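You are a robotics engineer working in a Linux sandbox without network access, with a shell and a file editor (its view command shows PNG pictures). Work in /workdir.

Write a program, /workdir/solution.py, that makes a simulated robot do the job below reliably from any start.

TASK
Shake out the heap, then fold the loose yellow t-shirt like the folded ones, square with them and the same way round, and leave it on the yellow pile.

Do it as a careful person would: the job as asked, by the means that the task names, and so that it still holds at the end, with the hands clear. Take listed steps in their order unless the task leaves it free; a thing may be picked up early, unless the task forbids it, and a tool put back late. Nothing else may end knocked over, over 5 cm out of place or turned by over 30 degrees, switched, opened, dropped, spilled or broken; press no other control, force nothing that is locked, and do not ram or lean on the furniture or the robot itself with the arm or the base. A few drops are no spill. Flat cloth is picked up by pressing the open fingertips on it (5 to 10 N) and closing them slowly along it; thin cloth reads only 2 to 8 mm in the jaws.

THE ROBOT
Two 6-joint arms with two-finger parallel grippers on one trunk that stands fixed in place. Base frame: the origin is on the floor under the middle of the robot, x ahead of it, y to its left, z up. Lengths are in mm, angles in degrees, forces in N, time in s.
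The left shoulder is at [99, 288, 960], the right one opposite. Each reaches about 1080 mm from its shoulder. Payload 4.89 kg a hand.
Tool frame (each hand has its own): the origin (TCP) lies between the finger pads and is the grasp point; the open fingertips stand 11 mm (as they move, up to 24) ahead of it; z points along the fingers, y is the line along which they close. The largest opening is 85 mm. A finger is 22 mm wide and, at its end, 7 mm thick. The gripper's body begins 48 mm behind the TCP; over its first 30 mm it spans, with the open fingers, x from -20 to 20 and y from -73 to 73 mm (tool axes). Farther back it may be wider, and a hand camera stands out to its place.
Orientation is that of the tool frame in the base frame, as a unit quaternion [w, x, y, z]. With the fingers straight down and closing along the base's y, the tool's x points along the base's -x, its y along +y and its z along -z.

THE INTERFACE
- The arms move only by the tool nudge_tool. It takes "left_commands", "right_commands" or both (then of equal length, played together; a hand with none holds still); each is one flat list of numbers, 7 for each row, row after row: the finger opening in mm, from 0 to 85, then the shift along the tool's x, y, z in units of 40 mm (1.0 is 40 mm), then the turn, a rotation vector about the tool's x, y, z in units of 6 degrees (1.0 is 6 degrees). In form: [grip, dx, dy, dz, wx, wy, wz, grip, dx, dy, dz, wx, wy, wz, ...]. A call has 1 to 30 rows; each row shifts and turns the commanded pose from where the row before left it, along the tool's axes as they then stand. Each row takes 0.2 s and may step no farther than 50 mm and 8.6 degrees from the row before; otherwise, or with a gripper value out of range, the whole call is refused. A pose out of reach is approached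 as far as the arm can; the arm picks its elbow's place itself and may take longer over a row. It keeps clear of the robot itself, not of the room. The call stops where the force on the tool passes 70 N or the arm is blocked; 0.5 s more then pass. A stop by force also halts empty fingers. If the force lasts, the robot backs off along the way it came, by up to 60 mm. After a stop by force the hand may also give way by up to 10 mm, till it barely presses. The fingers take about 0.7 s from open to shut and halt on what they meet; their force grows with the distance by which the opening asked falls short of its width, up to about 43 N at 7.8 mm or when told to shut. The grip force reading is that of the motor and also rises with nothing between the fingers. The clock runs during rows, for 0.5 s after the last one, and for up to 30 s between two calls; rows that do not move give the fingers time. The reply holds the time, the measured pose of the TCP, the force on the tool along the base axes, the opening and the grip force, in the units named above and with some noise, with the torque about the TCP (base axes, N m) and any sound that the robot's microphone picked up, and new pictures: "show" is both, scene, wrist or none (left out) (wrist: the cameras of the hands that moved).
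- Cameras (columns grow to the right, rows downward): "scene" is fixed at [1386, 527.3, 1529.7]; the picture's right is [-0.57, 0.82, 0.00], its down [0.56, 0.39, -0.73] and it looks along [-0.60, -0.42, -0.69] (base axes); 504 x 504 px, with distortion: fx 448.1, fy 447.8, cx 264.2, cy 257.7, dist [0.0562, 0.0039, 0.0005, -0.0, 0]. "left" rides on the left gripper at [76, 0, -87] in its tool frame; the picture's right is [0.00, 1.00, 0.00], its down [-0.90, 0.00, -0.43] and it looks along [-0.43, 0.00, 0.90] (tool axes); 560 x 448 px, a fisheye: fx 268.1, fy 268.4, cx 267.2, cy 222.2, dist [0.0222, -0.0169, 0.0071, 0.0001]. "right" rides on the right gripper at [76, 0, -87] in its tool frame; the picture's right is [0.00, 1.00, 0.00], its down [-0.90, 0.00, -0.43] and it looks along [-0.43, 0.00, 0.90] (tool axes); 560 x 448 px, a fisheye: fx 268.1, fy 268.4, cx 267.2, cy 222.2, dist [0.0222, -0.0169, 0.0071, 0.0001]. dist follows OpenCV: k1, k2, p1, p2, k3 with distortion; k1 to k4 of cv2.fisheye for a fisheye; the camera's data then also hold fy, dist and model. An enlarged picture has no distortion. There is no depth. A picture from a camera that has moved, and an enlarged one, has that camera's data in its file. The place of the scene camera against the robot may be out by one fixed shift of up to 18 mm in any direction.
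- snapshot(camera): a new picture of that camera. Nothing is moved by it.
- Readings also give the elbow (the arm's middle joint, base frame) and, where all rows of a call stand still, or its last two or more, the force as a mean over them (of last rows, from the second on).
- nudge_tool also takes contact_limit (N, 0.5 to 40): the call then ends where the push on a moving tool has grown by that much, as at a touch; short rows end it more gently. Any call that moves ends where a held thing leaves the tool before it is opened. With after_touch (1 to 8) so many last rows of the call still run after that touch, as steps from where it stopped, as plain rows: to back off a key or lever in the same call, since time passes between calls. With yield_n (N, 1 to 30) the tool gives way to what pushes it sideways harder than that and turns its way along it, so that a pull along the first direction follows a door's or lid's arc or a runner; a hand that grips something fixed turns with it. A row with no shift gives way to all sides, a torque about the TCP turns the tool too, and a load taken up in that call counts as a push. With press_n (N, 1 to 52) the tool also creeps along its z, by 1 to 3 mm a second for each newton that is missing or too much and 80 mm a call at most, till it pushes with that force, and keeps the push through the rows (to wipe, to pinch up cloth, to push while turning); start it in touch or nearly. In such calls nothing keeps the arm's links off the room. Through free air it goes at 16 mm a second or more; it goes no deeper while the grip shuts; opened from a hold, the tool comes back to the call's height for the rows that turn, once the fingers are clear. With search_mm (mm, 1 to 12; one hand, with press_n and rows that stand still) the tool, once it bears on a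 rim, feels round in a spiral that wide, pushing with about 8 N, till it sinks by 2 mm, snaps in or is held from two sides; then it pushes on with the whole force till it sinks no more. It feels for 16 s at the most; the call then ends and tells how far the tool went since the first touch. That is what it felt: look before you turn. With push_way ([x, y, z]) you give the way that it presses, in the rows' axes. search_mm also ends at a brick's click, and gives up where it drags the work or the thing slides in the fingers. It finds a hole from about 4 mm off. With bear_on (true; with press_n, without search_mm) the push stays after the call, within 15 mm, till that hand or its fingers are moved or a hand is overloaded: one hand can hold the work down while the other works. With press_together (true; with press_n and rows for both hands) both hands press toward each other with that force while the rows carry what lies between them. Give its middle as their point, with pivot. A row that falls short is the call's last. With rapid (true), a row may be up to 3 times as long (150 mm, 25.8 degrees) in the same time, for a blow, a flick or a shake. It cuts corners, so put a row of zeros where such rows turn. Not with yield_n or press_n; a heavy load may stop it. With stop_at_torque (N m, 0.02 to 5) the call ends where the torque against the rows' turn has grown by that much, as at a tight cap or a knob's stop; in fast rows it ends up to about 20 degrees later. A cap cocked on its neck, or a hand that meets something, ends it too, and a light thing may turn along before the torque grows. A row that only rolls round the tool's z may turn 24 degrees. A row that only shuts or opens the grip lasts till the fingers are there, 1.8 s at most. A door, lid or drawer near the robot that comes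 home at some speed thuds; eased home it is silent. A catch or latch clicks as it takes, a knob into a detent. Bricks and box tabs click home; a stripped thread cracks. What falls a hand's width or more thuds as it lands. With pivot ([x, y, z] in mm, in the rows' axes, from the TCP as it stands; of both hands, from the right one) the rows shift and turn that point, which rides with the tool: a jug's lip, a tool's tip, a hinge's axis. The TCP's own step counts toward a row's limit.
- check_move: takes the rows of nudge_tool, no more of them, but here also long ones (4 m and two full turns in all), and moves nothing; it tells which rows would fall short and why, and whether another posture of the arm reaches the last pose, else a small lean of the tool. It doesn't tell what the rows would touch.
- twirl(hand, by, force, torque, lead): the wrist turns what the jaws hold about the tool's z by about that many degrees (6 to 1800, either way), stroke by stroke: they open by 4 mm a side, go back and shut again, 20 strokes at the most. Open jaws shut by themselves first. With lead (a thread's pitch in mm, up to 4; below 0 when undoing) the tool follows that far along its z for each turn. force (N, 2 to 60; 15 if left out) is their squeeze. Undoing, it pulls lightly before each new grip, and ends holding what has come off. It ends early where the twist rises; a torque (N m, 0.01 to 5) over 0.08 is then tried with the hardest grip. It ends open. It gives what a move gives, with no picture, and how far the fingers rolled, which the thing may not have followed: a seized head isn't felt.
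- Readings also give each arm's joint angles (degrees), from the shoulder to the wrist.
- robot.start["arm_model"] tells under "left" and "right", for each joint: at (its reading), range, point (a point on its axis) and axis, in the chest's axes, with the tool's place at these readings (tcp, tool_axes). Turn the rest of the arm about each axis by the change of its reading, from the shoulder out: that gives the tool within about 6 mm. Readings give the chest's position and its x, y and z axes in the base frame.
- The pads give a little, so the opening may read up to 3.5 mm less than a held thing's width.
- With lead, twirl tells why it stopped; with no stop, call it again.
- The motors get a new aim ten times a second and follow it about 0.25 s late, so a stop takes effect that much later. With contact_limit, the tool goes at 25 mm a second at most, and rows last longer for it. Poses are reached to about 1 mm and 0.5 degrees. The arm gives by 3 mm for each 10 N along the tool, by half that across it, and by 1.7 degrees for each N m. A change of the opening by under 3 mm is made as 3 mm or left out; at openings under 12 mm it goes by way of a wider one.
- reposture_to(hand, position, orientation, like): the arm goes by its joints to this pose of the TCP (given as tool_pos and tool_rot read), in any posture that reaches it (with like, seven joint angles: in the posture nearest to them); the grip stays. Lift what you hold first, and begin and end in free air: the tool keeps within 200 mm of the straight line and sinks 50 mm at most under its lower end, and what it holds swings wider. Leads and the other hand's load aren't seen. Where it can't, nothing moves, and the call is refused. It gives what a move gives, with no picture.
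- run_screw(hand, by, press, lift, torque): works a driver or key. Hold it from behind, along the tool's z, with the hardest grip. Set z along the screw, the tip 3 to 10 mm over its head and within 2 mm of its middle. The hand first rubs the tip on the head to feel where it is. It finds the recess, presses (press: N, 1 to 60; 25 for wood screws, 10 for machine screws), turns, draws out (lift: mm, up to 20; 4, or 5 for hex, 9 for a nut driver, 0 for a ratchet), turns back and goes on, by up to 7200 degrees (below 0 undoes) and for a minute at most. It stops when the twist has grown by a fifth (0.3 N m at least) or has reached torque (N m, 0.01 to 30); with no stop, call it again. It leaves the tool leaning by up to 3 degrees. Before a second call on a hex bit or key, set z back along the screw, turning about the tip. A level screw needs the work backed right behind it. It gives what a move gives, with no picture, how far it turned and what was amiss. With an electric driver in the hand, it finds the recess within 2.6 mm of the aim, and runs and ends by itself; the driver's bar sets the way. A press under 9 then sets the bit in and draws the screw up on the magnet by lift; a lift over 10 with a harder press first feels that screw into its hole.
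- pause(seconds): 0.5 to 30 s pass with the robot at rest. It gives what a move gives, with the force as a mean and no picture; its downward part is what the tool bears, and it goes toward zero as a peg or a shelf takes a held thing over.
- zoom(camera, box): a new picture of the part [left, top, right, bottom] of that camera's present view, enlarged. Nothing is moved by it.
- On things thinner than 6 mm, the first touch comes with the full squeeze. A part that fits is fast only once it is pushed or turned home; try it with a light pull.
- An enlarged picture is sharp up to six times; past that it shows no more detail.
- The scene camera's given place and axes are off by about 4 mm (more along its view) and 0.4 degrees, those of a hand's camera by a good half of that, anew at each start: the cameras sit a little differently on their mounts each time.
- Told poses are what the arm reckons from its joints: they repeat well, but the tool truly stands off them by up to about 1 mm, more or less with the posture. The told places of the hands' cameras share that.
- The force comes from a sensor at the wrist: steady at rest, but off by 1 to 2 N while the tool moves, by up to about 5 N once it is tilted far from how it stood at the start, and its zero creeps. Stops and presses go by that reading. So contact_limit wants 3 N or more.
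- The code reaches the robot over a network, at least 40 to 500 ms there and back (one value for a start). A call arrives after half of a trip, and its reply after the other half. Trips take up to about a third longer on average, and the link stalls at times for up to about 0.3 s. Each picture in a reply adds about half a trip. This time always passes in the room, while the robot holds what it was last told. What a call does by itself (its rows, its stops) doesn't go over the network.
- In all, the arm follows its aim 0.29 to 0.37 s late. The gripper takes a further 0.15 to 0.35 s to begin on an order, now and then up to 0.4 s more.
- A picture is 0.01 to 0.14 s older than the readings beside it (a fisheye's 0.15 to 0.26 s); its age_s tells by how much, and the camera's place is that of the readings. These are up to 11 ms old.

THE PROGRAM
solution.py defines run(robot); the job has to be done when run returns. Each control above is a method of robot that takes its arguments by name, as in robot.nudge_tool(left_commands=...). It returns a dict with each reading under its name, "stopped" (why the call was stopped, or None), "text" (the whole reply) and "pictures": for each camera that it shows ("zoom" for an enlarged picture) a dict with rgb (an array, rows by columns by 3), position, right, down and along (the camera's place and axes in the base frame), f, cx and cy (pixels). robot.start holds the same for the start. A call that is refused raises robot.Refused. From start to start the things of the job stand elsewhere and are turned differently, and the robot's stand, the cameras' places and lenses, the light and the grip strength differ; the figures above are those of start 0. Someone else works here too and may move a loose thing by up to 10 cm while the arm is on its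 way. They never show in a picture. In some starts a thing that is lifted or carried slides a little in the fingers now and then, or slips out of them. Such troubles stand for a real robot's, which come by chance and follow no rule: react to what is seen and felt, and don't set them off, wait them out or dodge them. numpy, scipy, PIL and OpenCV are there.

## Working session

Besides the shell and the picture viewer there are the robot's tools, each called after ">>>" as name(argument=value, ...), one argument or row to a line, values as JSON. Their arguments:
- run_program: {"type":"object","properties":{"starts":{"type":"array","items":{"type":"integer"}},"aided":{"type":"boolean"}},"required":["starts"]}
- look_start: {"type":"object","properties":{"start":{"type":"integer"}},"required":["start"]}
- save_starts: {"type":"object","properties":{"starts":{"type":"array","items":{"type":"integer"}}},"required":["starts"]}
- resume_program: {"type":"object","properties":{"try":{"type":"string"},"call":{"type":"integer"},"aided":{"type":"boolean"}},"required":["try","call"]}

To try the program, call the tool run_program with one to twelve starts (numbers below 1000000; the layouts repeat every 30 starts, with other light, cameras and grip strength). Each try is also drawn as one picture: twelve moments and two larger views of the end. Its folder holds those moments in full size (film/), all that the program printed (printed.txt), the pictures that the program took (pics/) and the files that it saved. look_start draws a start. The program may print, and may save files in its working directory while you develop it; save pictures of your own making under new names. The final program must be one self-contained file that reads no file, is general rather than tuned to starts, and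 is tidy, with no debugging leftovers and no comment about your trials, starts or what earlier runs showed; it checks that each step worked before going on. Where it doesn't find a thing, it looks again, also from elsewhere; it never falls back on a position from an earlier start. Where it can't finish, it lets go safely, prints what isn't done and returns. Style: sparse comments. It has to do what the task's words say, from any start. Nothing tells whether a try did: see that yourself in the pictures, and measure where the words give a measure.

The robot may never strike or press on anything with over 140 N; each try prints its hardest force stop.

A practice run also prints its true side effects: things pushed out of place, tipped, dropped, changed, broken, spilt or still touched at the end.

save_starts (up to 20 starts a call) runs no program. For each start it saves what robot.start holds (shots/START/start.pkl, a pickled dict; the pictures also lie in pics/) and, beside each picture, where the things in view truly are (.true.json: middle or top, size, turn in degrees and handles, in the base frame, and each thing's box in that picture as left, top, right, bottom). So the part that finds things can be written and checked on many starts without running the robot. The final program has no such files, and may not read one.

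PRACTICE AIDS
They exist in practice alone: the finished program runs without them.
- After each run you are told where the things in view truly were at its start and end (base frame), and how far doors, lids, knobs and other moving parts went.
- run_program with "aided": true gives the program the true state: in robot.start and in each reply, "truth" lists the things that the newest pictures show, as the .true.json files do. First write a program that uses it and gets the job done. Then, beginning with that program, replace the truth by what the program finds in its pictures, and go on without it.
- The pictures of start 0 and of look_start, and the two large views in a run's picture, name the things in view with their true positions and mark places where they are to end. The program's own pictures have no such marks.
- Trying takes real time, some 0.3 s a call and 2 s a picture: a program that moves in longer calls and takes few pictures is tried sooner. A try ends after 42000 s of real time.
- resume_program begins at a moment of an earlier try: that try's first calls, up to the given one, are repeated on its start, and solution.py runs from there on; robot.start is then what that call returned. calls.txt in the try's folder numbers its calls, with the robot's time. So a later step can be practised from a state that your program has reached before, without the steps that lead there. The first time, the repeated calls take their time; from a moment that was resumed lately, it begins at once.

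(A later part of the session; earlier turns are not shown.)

```bash
cd /workdir; ls; ls dev; cat dev/core.py; cat dev/dbg.py; cat dev/build.sh; cat dev/setvar.py
```

```text
dev
mockrun
pics
runs
shots
solution.py
start0
view
base.py
build.sh
core.py
dbg.py
dry.py
exp.py
job.py
kin.py
kview.py
mock.py
mont.py
ortho.py
rows.py
see.py
setvar.py
shape.py
sol_011.py
t.py
tfit.py
util.py
import numpy as np
import cv2
from scipy.ndimage import gaussian_filter1d
from scipy.spatial import cKDTree
from scipy.spatial.transform import Rotation

HANDS = ("left", "right")
ARM_BASE = {"left": np.array([60.0, 420.0, 960.0]), "right": np.array([60.0, -420.0, 960.0])}
DOWN = np.diag([-1.0, 1.0, -1.0])
X, Y, Z, YAW, LEAN_X, LEAN_Y, GRIP = range(7)
REACH = 803.0
CAMERA = np.array([76.0, 0.0, -87.0])
UP = np.array([0, 0, 1.0, 0, 0, 0, 0])


def norm(v):
    return float(np.linalg.norm(v))


def unit(v):
    return np.asarray(v, float) / (norm(v) + 1e-9)


def heading(deg):
    return np.array([np.cos(np.radians(deg)), np.sin(np.radians(deg))])


def azimuth(v):
    return float(np.degrees(np.arctan2(v[1], v[0])))


def across(v):
    return np.array([-v[1], v[0]])


def wrap(deg, period=360.0):
    return (deg + period / 2) % period - period / 2


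# ---------------------------------------------------------------- cameras

def project(cam, pts):
    d = np.asarray(pts, float) - cam["position"]
    x, y, z = d @ cam["right"], d @ cam["down"], d @ cam["along"]
    k = cam.get("dist")
    if cam.get("model") == "fisheye":
        r = np.hypot(x, y) + 1e-9
        t = np.arctan2(r, z)
        s = t * (1 + k[0] * t**2 + k[1] * t**4 + k[2] * t**6 + k[3] * t**8) / r
    else:
        s = 1 / np.maximum(z, 1e-3)
        if k is not None:
            q = np.minimum((x * x + y * y) * s * s, 4.0)
            s = s * (1 + k[0] * q + k[1] * q * q)
    return np.stack([cam["cx"] + cam["f"] * x * s, cam["cy"] + cam.get("fy", cam["f"]) * y * s], -1)


def rays(cam, px):
    px = np.asarray(px, float)
    u, v = (px[..., 0] - cam["cx"]) / cam["f"], (px[..., 1] - cam["cy"]) / cam["f"]
    return u[..., None] * cam["right"] + v[..., None] * cam["down"] + cam["along"]


# ---------------------------------------------------------------- arms

def pose(xy, z, yaw=0.0, lean=(0.0, 0.0), grip=85.0):
    """A pose is the TCP, a turn about the vertical, a lean of the fingers (degrees toward x and y) and an opening."""
    return np.array([xy[0], xy[1], z, yaw, lean[0], lean[1], grip], float)


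def moved(q, xy=None, z=None, yaw=None, lean=None, grip=None):
    q = q.copy()
    for where, value in ((slice(0, 2), xy), (Z, z), (YAW, yaw), (slice(4, 6), lean), (GRIP, grip)):
        if value is not None:
            q[where] = value
    return q


def frame(q):
    tilt = cv2.Rodrigues(np.radians([q[LEAN_Y], -q[LEAN_X], 0.0]))[0]
    return tilt @ cv2.Rodrigues(np.radians([0.0, 0.0, q[YAW]]))[0] @ DOWN


def turn_between(A, B):
    return np.degrees(cv2.Rodrigues(A.T @ B)[0].ravel())


def tip_length(opening):
    return float(np.interp(opening, [0, 20, 40, 60, 85], [23.3, 23.7, 22.0, 18.3, 10.3]))


def arm_shape(hand, q):
    """Stretch of the arm from shoulder to wrist, the last joint's angle, and the arm's middle line."""
    R = frame(q)
    z, base = R[:, 2], ARM_BASE[hand]
    w = q[:3] - 242 * z - base
    az = np.arctan2(w[1], w[0]) + np.sign(base[1]) * np.arcsin(min(1.0, 133.3 / np.hypot(w[0], w[1])))
    e = np.array([np.cos(az), np.sin(az), 0.0])
    a = unit([-z[2] * e[0], -z[2] * e[1], z[0] * e[0] + z[1] * e[1]])
    w4 = w - 99.7 * a
    u, v = w4 @ e, w4[2]
    stretch = np.hypot(u, v)
    rise = np.arctan2(v, u) + np.arccos(np.clip((stretch**2 + 425**2 - 392**2) / (850 * stretch), -1, 1))
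    elbow = 425 * (np.cos(rise) * e + [0, 0, np.sin(rise)])
    line = [q[:3], w + base, w4 + base, u * e + [0, 0, v] + base, elbow + base]
    return stretch, np.degrees(np.arctan2(a @ R[:, 1], -a @ R[:, 0])), np.array(line)


def within_reach(hand, q, limit=REACH):
    """The pose, leant outward as far as it takes to reach it."""
    out = unit(q[:2] - ARM_BASE[hand][:2])
    q = q.copy()
    while arm_shape(hand, q)[0] > limit and q[4:6] @ out < 88:
        q[4:6] += out
    return q


def tips_at(hand, xy, z, yaw, lean=(0.0, 0.0), grip=0.0):
    """The pose that has the fingertips over xy and the lower one on the level z."""
    q = pose(xy, z, yaw, lean, grip)
    for again in (True, True, True, False):
        R = frame(q)
        q[:3] = [*xy, z + (grip / 2 + 3) * abs(R[2, 1]) + 10.5 * abs(R[2, 0])] - tip_length(grip) * R[:, 2]
        if again:
            q = within_reach(hand, q)
    return q


def tips(q):
    return q[:3] + tip_length(q[GRIP]) * frame(q)[:, 2]


def pinch_pose(hand, xy, z, closing, opening=60.0, least_tilt=0, most_tilt=32, strict=1.0):
    """Both fingertips on the level z at xy, closing as nearly along the given direction as reach allows."""
    best = None
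    radial = azimuth(np.asarray(xy) - ARM_BASE[hand][:2])
    for yaw in azimuth(closing) + np.arange(-360, 361, 7.5):
        if abs(yaw - radial) > 110:
            continue
        cost = strict * abs(wrap(yaw + 90 - azimuth(closing), 180)) + 0.2 * abs(yaw - radial)
        for tilt in range(least_tilt, most_tilt + 1 if abs(yaw - radial) < 60 else 1, 4):
            if best is not None and cost + 0.8 * tilt >= best[0]:
                break
            q = pose(xy, z + 10.5 * np.sin(np.radians(tilt)), yaw, tilt * heading(yaw), opening)
            q[:3] -= tip_length(opening) * frame(q)[:, 2]
            if arm_shape(hand, q)[0] <= REACH - 3:
                best = (cost + 0.8 * tilt, q)
                break
    return None if best is None else best[1]


def arms_gap(poses):
    """About how far the two arms are apart."""
    balls = []
    for h in HANDS:
        line = arm_shape(h, poses[h])[2]
        line[0] += 0.25 * (line[1] - line[0])
        offset = line[2] - line[3]
        line = np.vstack([line, line[4] + offset, ARM_BASE[h] + offset])
        links = [np.c_[np.linspace(a, b, 8), np.full(8, r)] for a, b, r in zip(line, line[1:], (55, 58, 58, 50, 70, 60))]
        balls.append(np.vstack([*links, [*(poses[h][:3] + frame(poses[h]) @ CAMERA), 28]]))
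    a, b = balls[0][:, None], balls[1][None]
    return float((np.linalg.norm(a[..., :3] - b[..., :3], axis=2) - a[..., 3] - b[..., 3]).min())


class Trouble(Exception):
    pass


class Arms:
    """Turns key poses into rows and keeps track of the commanded poses."""

    def __init__(self, robot):
        self.robot = robot
        self.state = robot.start
        self.at = {h: self.measured(h, pose((0, 0), 0)) for h in HANDS}

    def measured(self, hand, like):
        w, x, y, z = self.state[hand + "_tool_rot"]
        R = Rotation.from_quat([x, y, z, w]).as_matrix()
        lean = unit(R[:2, 2]) * np.degrees(np.arccos(np.clip(-R[2, 2], -1, 1)))
        rest = frame(pose((0, 0), 0, 0, lean)).T @ R
        yaw = like[YAW] + wrap(-azimuth(rest[:2, 0]) - like[YAW])
        p = self.state[hand + "_tool_pos"]
        return pose(p, p[2], yaw, lean, like[GRIP])

    def gap(self, hand):
        return self.state[hand + "_finger_gap"]

    def force(self, hand):
        return np.array(self.state[hand + "_ft_force"])

    def path(self, keys):
        """Rows through the keys; a key maps hands to poses and may set its own "step" or least number of "rows"."""
        now = dict(self.at)
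        rows = []
        for key in keys:
            a, b = now, {h: key.get(h, now[h]) for h in HANDS}
            longest = key.get("step", 48)
            most_turn = 8.3 if longest <= 49 else 16.0

            def between(s):
                return {h: within_reach(h, moved(a[h] + s * (b[h] - a[h]), grip=b[h][GRIP])) if h in key else a[h]
                        for h in HANDS}

            def size(p, q):
                return max(max(norm(q[h][:3] - p[h][:3]) / longest,
                               norm(turn_between(frame(p[h]), frame(q[h]))) / most_turn) for h in HANDS)

            ends = between(1.0)
            n = int(np.ceil(max(key.get("rows", 1), size(a, ends), *(abs(b[h][YAW] - a[h][YAW]) / most_turn for h in HANDS))))
            todo, s0, last = list(np.arange(n, 0, -1) / n), 0.0, a
            while todo:
                row = between(todo[-1])
                if size(last, row) > 1.02 and todo[-1] - s0 > 1e-3:
                    todo.append((s0 + todo[-1]) / 2)
                else:
                    rows.append(row)
                    s0, last = todo.pop(), row
            now = last
        return rows

    def play(self, rows, **options):
        """Runs up to 30 rows in one call, and gives the number of them that were done."""
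        commands, rapid = {}, False
        for h in HANDS:
            if all(row[h] is self.at[h] for row in rows):
                continue
            q, flat = self.at[h], []
            for row in rows:
                R = frame(q)
                shift, turn = R.T @ (row[h][:3] - q[:3]), turn_between(R, frame(row[h]))
                rapid |= norm(shift) > 49.9 or norm(turn) > 8.55
                flat += [row[h][GRIP], *(shift / 40), *(turn / 6)]
                q = row[h]
            commands[h] = [float(v) for v in flat]
        if rapid:
            options["rapid"] = True
        self.state = self.robot.nudge_tool(**{h + "_commands": c for h, c in commands.items()}, **options)
        off = [max(norm(row[h][:3] - self.state[h + "_tool_pos"]) for h in commands) for row in rows]
        cut = self.state["stopped"] or off[-1] > 25
        done = int(np.argmin(off)) if cut else len(rows)
        self.at = dict(rows[min(done, len(rows) - 1)])
        log_call(self, len(rows), done, options)
        for h in commands:
            seen = self.measured(h, self.at[h])
            seen[Z] -= 0.45 * max(self.force(h)[2], 0) * ("press_n" in options)
            if cut or "press_n" in options or (not rapid and norm(seen[:3] - self.at[h][:3]) > 2.5):
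                self.at[h] = seen
        return done

    def go(self, *keys, **options):
        """Goes through the keys, and takes the way up again where a call ends early without a hard touch."""
        rows, stops = self.path(keys), 0
        while rows:
            done = self.play(rows[:30], **options)
            if done < len(rows[:30]):
                if "contact_limit" in options:
                    return
                stops += 1
                if stops > 2 or max(norm(self.force(h)) for h in HANDS) > 40:
                    raise Trouble("an arm was held up")
                rest = [{**{h: q for h, q in row.items() if any(h in key for key in keys)}, "step": 48} for row in rows[done:]]
                rows = self.path(rest)
            else:
                rows = rows[30:]


import time, pickle
_T = [time.time(), 0.0]


def log(*a):
    with open("log.txt", "a") as f:
        print(*[np.round(x, 1).tolist() if isinstance(x, np.ndarray) else round(float(x), 2) if isinstance(x, (float, np.floating)) else x for x in a], file=f)


def log_call(A, n, done, options):
    s = A.state
    log("  call n=%d/%d %s t=%.1f (+%.1f, real %.0f)" % (done, n, options or "", s["time"], s["time"] - _T[1], time.time() - _T[0]),
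        *["%s %s e%.0f F%s g%.1f" % (h[0], np.round(s[h + "_tool_pos"]).astype(int).tolist(), norm(s[h + "_tool_pos"] - A.at[h][:3]), np.round(s[h + "_ft_force"]).astype(int).tolist(), s[h + "_finger_gap"]) for h in HANDS], s["stopped"] or "")
    extra = [l for l in s["text"].split("\n") if l and not l.startswith(("left_", "right_", "left joints allow", "right joints allow", "time", "chest", "pictures")) and l != s["stopped"]]
    if extra:
        log("   ", extra)
    for t in s.get("truth") or []:
        if t["name"] == "yellow t-shirt":
            log("      T", np.array(t["own_corners"]).astype(int).tolist(), t["neck"], t["lies_open"], t["top_z"])
    _T[:] = time.time(), s["time"]


_N = [0]


def keep(tag, reply, **more):
    _N[0] += 1
    truth = {t["name"]: t for t in reply.get("truth") or []}
    t = truth.get("yellow t-shirt")
    log("PIC", _N[0], tag, "t=%s" % reply.get("time"), t and (np.array(t["own_corners"]).astype(int).tolist(), t["neck"], t["lies_open"], t["top_z"]))
    pics = {k: dict(v, rgb=cv2.imencode(".png", v["rgb"])[1]) for k, v in reply["pictures"].items()}
    with open("k%02d_%s.pkl" % (_N[0], tag), "wb") as f:
        pickle.dump(dict(pictures=pics, truth=reply.get("truth"), **more), f)
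cd /workdir; cat dev/core.py dev/dbg.py dev/see.py ${1:-dev/job.py} > solution.py
import pickle,re,sys
def setvar(starts,keys,V):
    key=lambda p:int(round(p[0]*10))*10000+int(round(p[1]*10))
    D={key(pickle.load(open(f'/workdir/shots/{s}/start.pkl','rb'))['left_tool_pos']):dict(zip(keys,v)) for s,v in zip(starts,V)}
    assert len(D)==len(starts)
    s=open('/workdir/dev/job.py').read()
    s=re.sub(r'VARIANTS = .*','VARIANTS = '+repr(D),s); open('/workdir/dev/job.py','w').write(s)
```

```bash
cd /workdir; cat dev/see.py
```

```text
# ---------------------------------------------------------------- seeing

CELL = 2.0
CORNER = np.array([420.0, -560.0])
GRID = CORNER + CELL * np.stack(np.meshgrid(np.arange(420), np.arange(660), indexing="ij"), -1)


def cell(xy):
    return (np.asarray(xy, float) - CORNER) / CELL


def disc(radius):
    n = 2 * int(round(radius / CELL)) + 1
    return cv2.getStructuringElement(cv2.MORPH_ELLIPSE, (n, n))


def from_above(cam, z):
    """The picture as it falls on the level plane z, over GRID, and which cells it covers."""
    px = project(cam, np.dstack([GRID, np.full(GRID.shape[:2], z)])).astype(np.float32)
    rows, cols = cam["rgb"].shape[:2]
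    seen = (px[..., 0] > 1) & (px[..., 0] < cols - 2) & (px[..., 1] > 1) & (px[..., 1] < rows - 2)
    return cv2.remap(cam["rgb"], px[..., 0], px[..., 1], cv2.INTER_LINEAR).astype(np.float32), seen


def local_mean(values, where, reach=50.0):
    """Smooth field through the values at the chosen cells."""
    w = where.astype(np.float32)
    small = cv2.resize(np.dstack([values * w[..., None], w]), None, fx=0.1, fy=0.1, interpolation=cv2.INTER_AREA)
    sigma = reach / CELL / 10
    small = cv2.GaussianBlur(small, (0, 0), sigma) + 0.02 * cv2.GaussianBlur(small, (0, 0), 4 * sigma) + 1e-4 * small.mean((0, 1))
    return cv2.resize(small[..., :-1] / (small[..., -1:] + 1e-12), where.shape[::-1])


def yellow_cells(top, seen):
    """Cells that are much yellower than the wood round them; a sheen bleaches cloth but keeps its hue."""
    top = cv2.GaussianBlur(top, (3, 3), 0)
    r, g, b = np.moveaxis(top, -1, 0)
    table = seen & (GRID[..., 0] > 610) & (GRID[..., 0] < 1300) & (GRID[..., 1] < 600)
    chroma = g - b
    usual = max(np.percentile(chroma[table & (g > 60)], 40), 8.0)
    near_cloth = cv2.dilate((chroma > 1.3 * usual + 14).astype(np.uint8), disc(16)) > 0
    R, G, B = np.moveaxis(local_mean(top, table & ~near_cloth & (r - b > 0.5 * usual) & (g > 60)), -1, 0)
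    hue_gain = chroma / (np.maximum(r - b, 0) + 15) - (G - B) / (np.maximum(R - B, 0) + 15)
    strong = (chroma > 1.3 * (G - B) + 14) | ((chroma / (g + 10) > 1.5 * (G - B) / (G + 10) + 0.12) & (hue_gain > 0.08))
    pale = (hue_gain > 0.07) & (g > 1.12 * G) & (chroma > 0.7 * (G - B))
    bleached = (g > np.minimum(1.3 * G, 250)) & (g > 1.1 * G) & (chroma > 3) & table
    bleached = cv2.morphologyEx((bleached | strong | pale).astype(np.uint8), cv2.MORPH_OPEN, disc(8)) > 0
    return seen & (strong | pale | bleached)


def blobs(mask, least=3000.0):
    """Filled connected regions, largest first."""
    mask = cv2.morphologyEx(mask.astype(np.uint8), cv2.MORPH_OPEN, disc(2))
    outlines = cv2.findContours(mask, cv2.RETR_EXTERNAL, cv2.CHAIN_APPROX_NONE)[0]
    outlines = sorted((c for c in outlines if cv2.contourArea(c) * CELL**2 > least), key=cv2.contourArea, reverse=True)
    return [cv2.drawContours(np.zeros_like(mask), [c], -1, 1, -1) > 0 for c in outlines]


def outline(mask):
    c = max(cv2.findContours(mask.astype(np.uint8), cv2.RETR_EXTERNAL, cv2.CHAIN_APPROX_NONE)[0], key=len)
    return CORNER + CELL * c[:, 0, ::-1]


def tip_grasp(mask, tip, inset=24.0):
    """A point a little inside a tip of the outline, and the way the tip points."""
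    pts = GRID[mask]
    out = unit(tip - pts[np.linalg.norm(pts - tip, axis=1) < 50].mean(0))
    return tip - inset * out, out


def evenly(ring, step=5.0):
    """Evenly spaced points along a closed line, with their outward normals."""
    ring = np.asarray(ring, float)
    if np.sum(ring[:, 0] * np.roll(ring[:, 1], -1) - ring[:, 1] * np.roll(ring[:, 0], -1)) < 0:
        ring = ring[::-1]
    ring = np.vstack([ring, ring[:1]])
    way = np.r_[0, np.cumsum(np.linalg.norm(np.diff(ring, axis=0), axis=1))]
    at = np.linspace(0, way[-1], int(way[-1] / step), endpoint=False)
    pts = np.stack([np.interp(at, way, c) for c in ring.T], -1)
    along = gaussian_filter1d(pts, 1.0, axis=0, order=1, mode="wrap")
    return pts, along[:, ::-1] * [1, -1] / (np.linalg.norm(along, axis=1, keepdims=True) + 1e-9)


def border(mask):
    pts, normals = evenly(gaussian_filter1d(outline(mask), 1.0, axis=0, mode="wrap"))
    return pts + normals * CELL / 2, normals


class Pattern:
    """A symmetrical outline, given by one half as (along, across); along runs from the lower edge to the collar."""

    def __init__(self, half):
        half = np.array(half, float)
        self.ring = np.vstack([half, half[-2:0:-1] * [1, -1]])
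        self.pts, self.normals = evenly(self.ring)
        bend = 1 - np.linalg.norm(gaussian_filter1d(self.normals, 6, axis=0, mode="wrap"), axis=1)
        self.weights = 0.5 + np.minimum(12 * bend, 1.0)


class Fit:
    """A pattern laid on an outline so that as much as possible of the two coincides."""

    def __init__(self, pattern, mask, edge, origin, angle):
        self.pattern, self.mask, self.origin, self.angle = pattern, mask, origin, angle
        pts, normals = edge
        tree = cKDTree(np.c_[pts, 14 * normals])
        for slack in (12, 9, 7, 5, 5, 4, 4):
            P, N = self.at(pattern.pts), self.at(pattern.normals) - self.origin
            dist, k = tree.query(np.c_[P, 14 * N])
            w = pattern.weights * np.exp(-(dist / (1.6 * slack)) ** 2)
            arm = P - P.mean(0)
            J = np.c_[N, (arm[:, 0] * N[:, 1] - arm[:, 1] * N[:, 0]) / 200]
            step = np.linalg.solve(J.T @ (J * w[:, None]) + 0.3 * np.eye(3), J.T @ (w * np.sum((pts[k] - P) * N, 1)))
            self.origin = self.origin + step[:2] + step[2] / 200 * across(self.origin - P.mean(0))
            self.angle += np.degrees(step[2] / 200)
        self.dist = dist
        self.inside = cv2.fillPoly(np.zeros(mask.shape, np.uint8), [np.round(cell(self.at(pattern.ring))[:, ::-1]).astype(np.int32)], 1) > 0
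        self.filled = (mask & self.inside).sum() / self.inside.sum()
        self.outside = (mask & ~self.inside).sum() * CELL**2
        self.score = 5 * np.sum(pattern.weights * np.exp(-(dist / 8) ** 2)) - self.outside / 50

    @property
    def axes(self):
        return np.array([heading(self.angle), heading(self.angle + 90)])

    def at(self, local):
        return self.origin + np.asarray(local, float) @ self.axes

    def local(self, xy):
        return (xy - self.origin) @ self.axes.T

    def shows(self, local, radius, slack=11.0):
        """The share of the pattern's edge near this point that the outline follows."""
        return float(np.mean(self.dist[np.linalg.norm(self.pattern.pts - local, axis=1) < radius] < slack))


def best_fit(pattern, mask, angles=range(0, 360, 4), tries=8):
    """Votes for where the pattern lies at each angle, and refines the likeliest."""
    edge = pts, normals = border(mask)
    low, size = pts.mean(0) - 640, 160
    peaks = []
    for angle in angles:
        axes = np.array([heading(angle), heading(angle + 90)])
        i, j = np.nonzero(normals @ (pattern.normals @ axes).T > 0.97)
        spot = np.clip((pts[i] - pattern.pts[j] @ axes - low) / 8, 0, size - 1).astype(int)
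        votes = np.bincount(spot @ [size, 1], pattern.weights[j], size * size).reshape(size, size)
        votes = cv2.GaussianBlur(votes, (3, 3), 0)
        peaks.append((votes.max(), angle, low + 8 * (np.array(np.unravel_index(votes.argmax(), votes.shape)) + 0.5)))
    chosen = []
    for _, angle, origin in sorted(peaks, key=lambda p: -p[0]):
        if len(chosen) < tries and all(abs(wrap(angle - a)) > 10 or norm(origin - o) > 70 for o, a in chosen):
            chosen.append((origin, angle))
    return max((Fit(pattern, mask, edge, *c) for c in chosen), key=lambda f: f.score)


NECK = [(429, 62), (440, 53), (428, 28), (424, 0)]
SHIRT = Pattern([(0, 0), (0, 165), (249, 165), (233, 202), (321, 254), (370, 184), (392, 136), *NECK])
STRIP = Pattern([(0, 0), (0, 95), (412, 95), *NECK])
FOLDED = Pattern([(211, 0), (215, 80), (225, 91), (412, 93), *NECK])
```

```bash
cd /workdir; cat dev/job.py
```

```text
# ---------------------------------------------------------------- the job

TABLE, PILE_TOP = 740.0, 788.0
SIDE = {"left": 1, "right": -1}
LOOK = pose((800, 200), 1160)
ASIDE = pose((700, 520), 1100)
HEM, SLEEVE = np.array([0, 165.0]), np.array([321, 254.0])
CREASE = 114.0
VARIANTS = {63374510: {'hem': 0, 'shake': 1, 'half': 65, 'stack': 'u'}, 54543352: {'hem': 1, 'shake': 1, 'half': 'v', 'stack': 'v'}, 64193776: {'hem': 0, 'shake': 0, 'half': 35, 'stack': 'v'}, 63713759: {'hem': 1, 'shake': 0, 'half': 65, 'stack': 'u'}, 62424897: {'hem': 0, 'shake': 1, 'half': 'v', 'stack': 'u'}, 57643621: {'hem': 1, 'shake': 1, 'half': 35, 'stack': 'u'}, 62464352: {'hem': 0, 'shake': 0, 'half': 65, 'stack': 'v'}, 59863549: {'hem': 1, 'shake': 0, 'half': 'v', 'stack': 'u'}, 59823753: {'hem': 0, 'shake': 1, 'half': 65, 'stack': 'v'}, 59863868: {'hem': 1, 'shake': 1, 'half': 65, 'stack':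 'u'}, 47732939: {'hem': 0, 'shake': 0, 'half': 35, 'stack': 'u'}, 55293378: {'hem': 1, 'shake': 0, 'half': 65, 'stack': 'v'}}


def mirrored(local, side):
    return np.asarray(local, float) * [1, side]


def snap(mask, xy, out, reach):
    """The outermost point of the outline near xy."""
    d = outline(mask) - xy
    d = d[np.linalg.norm(d, axis=1) < reach]
    return xy + d[np.argmax(d @ out - 0.2 * np.abs(d @ across(out)))] if len(d) else None


def sharp_tips(mask):
    edge = outline(mask)
    k = disc(45).astype(np.float32)
    fill = cv2.filter2D(mask.astype(np.float32), -1, k / k.sum())[tuple(cell(edge).astype(int).T)]
    found = []
    for p in edge[np.argsort(fill)]:
        if len(found) < 8 and all(norm(p - q) > 70 for q in found):
            found.append(p)
    return found


def width_at(fit, along):
    """Where the cloth ends on either side, across the fitted pattern."""
    pts = fit.local(GRID[fit.mask])
    pts = pts[np.abs(pts[:, 0] - along) < 8, 1]
    return (pts.min(), pts.max()) if len(pts) else (0.0, 0.0)


def apart(grips):
    return all(arms_gap({h: q + z * UP for h, q in grips.items()}) > 14 for z in (0, 70))


def arc(n):
    """Advance (0 to 1) and height (in half advances) of a point that turns a flap over without pulling at it."""
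    t = np.linspace(0, 1, n + 1)[1:]
    return zip((t + (1 - np.cos(np.pi * t)) / 2) / 2, (1 - np.abs(2 * t - 1) + np.sin(np.pi * t)) / 2)


class Job:
    def __init__(self, robot):
        self.robot, self.arms = robot, Arms(robot)
        self.pile = None
        p = robot.start["left_tool_pos"]
        self.v = VARIANTS.get(int(round(p[0] * 10)) * 10000 + int(round(p[1] * 10)), list(VARIANTS.values())[0])

    # ------------------------------------------------------------ looking

    def picture(self, hand, box, tag):
        r = self.robot.zoom(camera=hand, box=box)
        keep(tag, r, at=self.arms.at)
        return r["pictures"]["zoom"]

    def scene(self, tag):
        keep(tag + "_scene", self.robot.snapshot(camera="scene"), at=self.arms.at)

    def over_pile(self):
        middle = self.pile.at((325, 0)) if self.pile else np.array([790.0, -250.0])
        return pose(middle + (26, 0), 1080)

    def find_pile(self, tag="pile"):
        top, seen = from_above(self.picture("right", [130, 0, 405, 250], tag), PILE_TOP - 14)
        for blob in blobs(yellow_cells(top, seen), 25000):
            fit = best_fit(FOLDED, blob)
            log("pile", fit.at((325, 0)), fit.angle, fit.score, fit.filled, fit.outside)
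            if fit.filled > 0.88 and fit.outside < 4000:
                self.pile = fit

    def look(self, tag, *before, pile=False):
        self.arms.go(*before, {"left": LOOK, "right": self.over_pile()})
        if pile:
            self.find_pile()
        cam = self.picture("left", [90, 10, 445, 300], tag)
        top, seen = from_above(cam, TABLE + 4)
        foot = self.pile.at([(a, b) for a in (198, 452) for b in (-108, 108)])
        eye = cam["position"]
        shade = eye[:2] + (foot - eye[:2]) * (eye[2] - TABLE) / (eye[2] - PILE_TOP)
        hull = cv2.convexHull(cell(np.vstack([foot, shade]))[:, ::-1].astype(np.int32))
        free = cv2.fillConvexPoly(np.ones(seen.shape, np.uint8), hull, 0) > 0
        found = blobs(yellow_cells(top, seen) & free)
        if not found:
            raise Trouble("the shirt is not in view")
        return found[0]

    # ------------------------------------------------------------ hands

    def pinch(self, grips, **options):
        """Presses the open fingertips on the cloth and shuts them along it."""
        A = self.arms
        log("pinch", *[x for h in grips for x in (h, grips[h])])
        aside = {} if "left" in grips else {"left": ASIDE}
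        A.go({**{h: q + 70 * UP for h, q in grips.items()}, **aside}, *({h: q + z * UP for h, q in grips.items()} for z in (16, 2)))
        rows = []
        for i, share in enumerate((1, 1, 1, 2 / 3, 1 / 3, 0, 0, 0)):
            rows.append({})
            for h in grips:
                q = moved(A.at[h], grip=share * grips[h][GRIP])
                R = frame(q)
                q[:3] += (tip_length(grips[h][GRIP]) - tip_length(q[GRIP])) * R[:, 2]
                q[:2] += 1.6 * (-1) ** i * heading(q[YAW])
                rows[-1][h] = q
        A.go(*rows, press_n=7, **options)
        return self.holding(grips)

    def holding(self, hands):
        return all(self.arms.gap(h) > 1 for h in hands)

    def let_go(self, at, opening=45, sweep=None):
        """Keys that open the fingers and take them up from the cloth."""
        at = {h: moved(q, grip=opening) for h, q in at.items()}
        keys = [{**at, "rows": 3}]
        if sweep is not None:
            keys.append({h: q + 9 * UP for h, q in at.items()})
            at = {h: moved(q + 12 * UP, xy=q[:2] + sweep) for h, q in at.items()}
            keys.append({**at, "rows": 2})
        return keys + [{h: q + 70 * UP for h, q in at.items()}]

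    def pair(self, spots, **how):
        """Poses for the two hands at two (point, closing direction) spots, or None."""
        spots = sorted(spots, key=lambda s: -s[0][1])
        grips = {h: pinch_pose(h, xy, TABLE, closing, **how) for h, (xy, closing) in zip(HANDS, spots)}
        if any(q is None for q in grips.values()) or not apart(grips):
            return None
        return grips

    def tip_pair(self, mask, points):
        if any(p is None for p in points):
            return None
        return self.pair([(xy, across(out)) for xy, out in (tip_grasp(mask, p) for p in points)])

    # ------------------------------------------------------------ shaking out

    def trail(self, hand):
        """Lifts the cloth by one point and draws it out on the table."""
        q = self.arms.at[hand]
        high, low = ((850, 510), (700, 20)) if hand == "left" else ((720, 0), (720, 330))
        end = {hand: tips_at(hand, low, TABLE + 8, q[YAW] * 0.5)}
        other = {"right": self.over_pile()} if hand == "left" else {"left": ASIDE}
        return [{hand: q + 40 * UP}, {hand: pose(high, 1270, q[YAW] * 0.5, (20, 0), 0), **other}, end, *self.let_go(end)]

    def shake_and_lay(self, drop, give, right_end, angle, shake=True, sweep=False):
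        """Stretches the cloth between the hands, shakes it and draws it onto the table; gives the last keys."""
        A = self.arms
        line = tips(A.at["left"])[:2] - tips(A.at["right"])[:2]
        yaw = {h: np.clip(A.at[h][YAW] - wrap(azimuth(line) - 90) + angle, -105, 105) for h in HANDS}
        way = heading(angle)

        def held(middle, z, span):
            return {h: tips_at(h, middle + SIDE[h] * span / 2 * across(way), z, yaw[h]) for h in HANDS}

        span = norm(line)
        middle, high = np.array([670.0, right_end[1] + span / 2 - 15]), TABLE + drop + (100 if shake else 25)
        A.go({h: A.at[h] + 30 * UP for h in HANDS}, held(middle, high, span - 25))
        if not self.holding(HANDS):
            return None
        A.go({**held(middle, high, span + give), "step": 5}, contact_limit=4)
        span = norm(tips(A.at["left"]) - tips(A.at["right"])) - 10
        log("span", norm(line), span)
        keys = [held(middle, high, span)]
        if shake:
            keys += [{**held(middle, high + dz, span), "step": 149} for dz in (-110, 0, -110, 0, 0)]
        last = np.asarray(right_end) + span / 2 * across(way)
        end = held(last, TABLE + 8, span)
        A.go(*keys, held(last - (drop + 20) * way, TABLE + drop + 15, span))
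        self.scene("hang")
        return [held(last - 35 * way, TABLE + 35, span), end, *self.let_go(end, 36 if sweep else 45, 30 * way if sweep else None)]

    def hem_place(self):
        """Where the right end of the hem is to lie: as far off as both hands reach, and clear of the pile."""
        axes = np.array([heading(170), heading(260)])
        for y in range(0, 120, 10):
            end = np.array([60 + np.sqrt(1022**2 - (420 + y) ** 2), y])
            shirt = np.abs(self.pile.local(end + (SHIRT.pts - (17, 148)) @ axes) - (325, 0))
            if not np.any((shirt[:, 0] < 150) & (shirt[:, 1] < 130)):
                break
        return end

    def spread(self):
        keys, blind, hems = [], 0, 0
        for turn in range(6):
            mask = self.look("spread", *keys, pile=turn == 0)
            fit = best_fit(SHIRT, mask)
            known = fit.score > 370
            hem = known and min(fit.shows(mirrored(HEM, s), 90, 26) for s in (1, -1)) > 0.5
            neck = known and fit.shows((424, 0), 90, 16) > 0.5
            log("fit", fit.origin, fit.angle, fit.score, fit.filled, fit.outside, "hem", [round(fit.shows(mirrored(HEM, s), 90, 26), 2) for s in (1, -1)], "neck", fit.shows((424, 0), 90))
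            if hem and abs(wrap(fit.angle - 170)) < 25 and (fit.filled > 0.85 and neck or hems > 1):
                return fit
            if turn == 5:
                break
            grips = None
            if known:
                corners = [snap(mask, fit.at(mirrored(HEM, s)), unit(fit.at(mirrored(HEM, s)) - fit.at((165, 0))), 45) for s in (1, -1)]
                if hem and all(c is not None for c in corners):
                    if self.v["hem"]:
                        grips = self.pair([(c + np.array([18, -16 * s]) @ fit.axes, fit.axes[0]) for c, s in zip(corners, (1, -1))], opening=48)
                    else:
                        grips = self.tip_pair(mask, corners)
                    how = dict(drop=420, give=25, right_end=self.hem_place() - 18 * self.v["hem"] * heading(-10), angle=-10, shake=self.v["shake"], sweep=self.v["hem"])
                    hems += grips is not None
                if grips is None:
                    grips = self.tip_pair(mask, [snap(mask, fit.at(mirrored(SLEEVE, s)), s * fit.axes[1], 90) for s in (1, -1)])
                    how = dict(drop=320, give=70, right_end=(965, 0), angle=0)
            if grips is None and blind < 2:
                edge = cv2.convexHull(outline(mask).astype(np.float32))[:, 0]
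                far = np.linalg.norm(edge[:, None] - edge[None], axis=2)
                if far.max() > 400 and turn:
                    grips = self.tip_pair(mask, edge[list(np.unravel_index(far.argmax(), far.shape))])
                    how = dict(drop=300, give=90, right_end=(945, 0), angle=0)
                    blind += 1
            if grips is None:
                blind = 0
                for xy, out in (tip_grasp(mask, p) for p in sharp_tips(mask)):
                    q = pinch_pose("left", xy, TABLE, across(out))
                    if q is not None:
                        grips = {"left": q}
                        break
            log("step", list(grips), how if len(grips) > 1 else "trail")
            keys = None
            if self.pinch(grips):
                keys = self.shake_and_lay(**how) if len(grips) > 1 else self.trail("left")
            if keys is None:
                full = [h for h in grips if self.holding([h])]
                low = self.arms.at[list(grips)[0]][Z] < TABLE + 60
                keys = self.trail(full[0]) if full and not low else self.let_go({h: self.arms.at[h] for h in grips})
        raise Trouble("the shirt would not lie flat")

    # ------------------------------------------------------------ folding

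    def fold_side(self, fit, side):
        """Turns one side over onto the back, by the hem's corner and the sleeve."""
        A, mask = self.arms, fit.mask
        outward = side * fit.axes[1]
        corner = snap(mask, fit.at(mirrored(HEM, side)), unit(outward - fit.axes[0]), 50)
        xy, out = tip_grasp(mask, corner)
        lefts = [pinch_pose("left", xy + on * fit.axes[0], TABLE, across(out), most_tilt=36, strict=strict) for on in (0, 15, 30, 50) for strict in (1, 0.2)]
        xy, out = tip_grasp(mask, snap(mask, fit.at(mirrored(SLEEVE, side)), outward, 110))
        spots = [(xy, across(out))] + [(fit.at(mirrored(p, side)), heading(fit.angle + 35 * side)) for p in np.linspace((328, 212), (372, 140), 6)]
        rights = (pinch_pose("right", xy, TABLE, closing, least_tilt=tilt) for xy, closing in spots if mask[tuple(cell(xy).astype(int))] for tilt in (20, 32))
        options = ({"left": p, "right": q} for q in rights for p in lefts if p is not None and q is not None)
        grips = next((g for g in options if apart(g)), None)
        if grips is None:
            raise Trouble("a side is out of reach")
        if not self.pinch(grips):
            log("EMPTY")
        rows = [{} for _ in range(10)]
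        for h, q in grips.items():
            start = tips(q)[:2]
            half = side * fit.local(start)[1] - CREASE
            for row, (on, up) in zip(rows, arc(10)):
                row[h] = tips_at(h, start - 2 * half * on * outward, TABLE + 4 + 10 * on + half * up, q[YAW], q[4:6])
        return [{h: A.at[h] + 5 * UP for h in HANDS}, *rows, *self.let_go(rows[-1])]

    def shoulders(self, fit, along, style, lean=0):
        """Poses for both hands side by side at the edges of the folded cloth, and the way in which it points."""
        low, high = width_at(fit, along - 15)
        middle, half = (low + high) / 2, max((high - low) / 2 - 22, 72)
        way = wrap(fit.angle, 180)
        grips = {}
        for h in HANDS:
            xy = fit.at((along, middle)) + SIDE[h] * half * across(heading(way))
            if style == "v":
                grips[h] = tips_at(h, xy, TABLE, way - 90 * SIDE[h], -6 * SIDE[h] * across(heading(way)), 48)
            elif lean:
                yaw = way - 6 * SIDE[h]
                grips[h] = tips_at(h, xy, TABLE, yaw, lean * heading(yaw), 60)
            else:
                grips[h] = tips_at(h, xy, TABLE, way, -4 * SIDE[h] * across(heading(way)), 60)
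        return grips

    def fold_half(self, fit):
        """Draws the strip nearer by its shoulders and turns them over onto the hem."""
        A, style = self.arms, self.v["half"]
        along = {"v": 402, 65: 385, 35: 390}[style]
        grips = self.shoulders(fit, along, style, 0 if style == "v" else style)
        press = {"push_way": (frame(grips["left"]).T @ [0, 0, -1]).round(3).tolist()} if style == 65 else {}
        if not self.pinch(grips, **press):
            log("EMPTY")
        way = -fit.axes[0]
        drag = max(fit.at((205, 0))[0] - 650, 0)
        half = {"v": 168, 65: 177, 35: 169}[style]
        yaw = {h: q[YAW] if style == "v" else azimuth(way) for h, q in grips.items()}
        inward = {h: -4 * SIDE[h] * across(way) for h in HANDS}

        def held(on, z):
            return {h: tips_at(h, tips(q)[:2] + on * way, z, yaw[h], inward[h]) for h, q in grips.items()}

        rows = [held(2 * half * on - drag, TABLE + 20 + half * up) for on, up in arc(14)]
        A.go({h: A.at[h] + 10 * UP for h in HANDS}, held(-drag, TABLE + 22), *rows)
        self.scene("half")
        return self.let_go(rows[-1], 36, 60 * way) if style == "v" else self.let_go(rows[-1], 50)

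    def stack(self, fit):
        """Carries the folded shirt by its collar end and draws it onto the pile."""
        A, style = self.arms, self.v["stack"]
        along = 380 if style == "u" else 392
        grips = self.shoulders(fit, along, style)
        if not self.pinch(grips):
            log("EMPTY")
        way = self.pile.axes[0]
        turn = wrap(self.pile.angle - fit.angle)
        drop = along - 211

        def held(back, z):
            return {h: tips_at(h, self.pile.at(fit.local(tips(q)[:2]) - (back, 0)), z, q[YAW] + turn, -4 * SIDE[h] * across(way)) for h, q in grips.items()}

        lifted = {h: tips_at(h, tips(q)[:2] - 0.7 * drop * fit.axes[0], PILE_TOP + drop + 20, q[YAW], q[4:6]) for h, q in grips.items()}
        A.go({h: A.at[h] + 15 * UP for h in HANDS}, lifted, held(drop + 10, PILE_TOP + drop + 15))
        self.scene("carry")
        end = held(0, PILE_TOP + 12)
        return [held(25, PILE_TOP + 45), held(0, PILE_TOP + 38), end, *self.let_go(end, 44)]

    def run(self):
        log("variant", self.v)
        fit = self.spread()
        for side in (1, -1):
            mask = self.look("side", *self.fold_side(fit, side))
            fit = best_fit(SHIRT if side > 0 else STRIP, mask, fit.angle + np.arange(-16, 17, 4))
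            log("fit", fit.origin, fit.angle, fit.score, fit.filled, fit.outside, [np.round(width_at(fit, a)).tolist() for a in (20, 100, 200, 300, 380)])
        mask = self.look("half", *self.fold_half(fit), pile=True)
        fit = best_fit(FOLDED, mask, fit.angle + 180 + np.arange(-16, 17, 4))
        log("fit", fit.at((325, 0)), fit.angle, fit.score, fit.filled, fit.outside)
        self.arms.go(*self.stack(fit), {"left": pose((700, 200), 1050), "right": self.over_pile()})
        self.find_pile("end")
        self.scene("end")


def run(robot):
    try:
        Job(robot).run()
    except Trouble as e:
        print("not done:", e)
```

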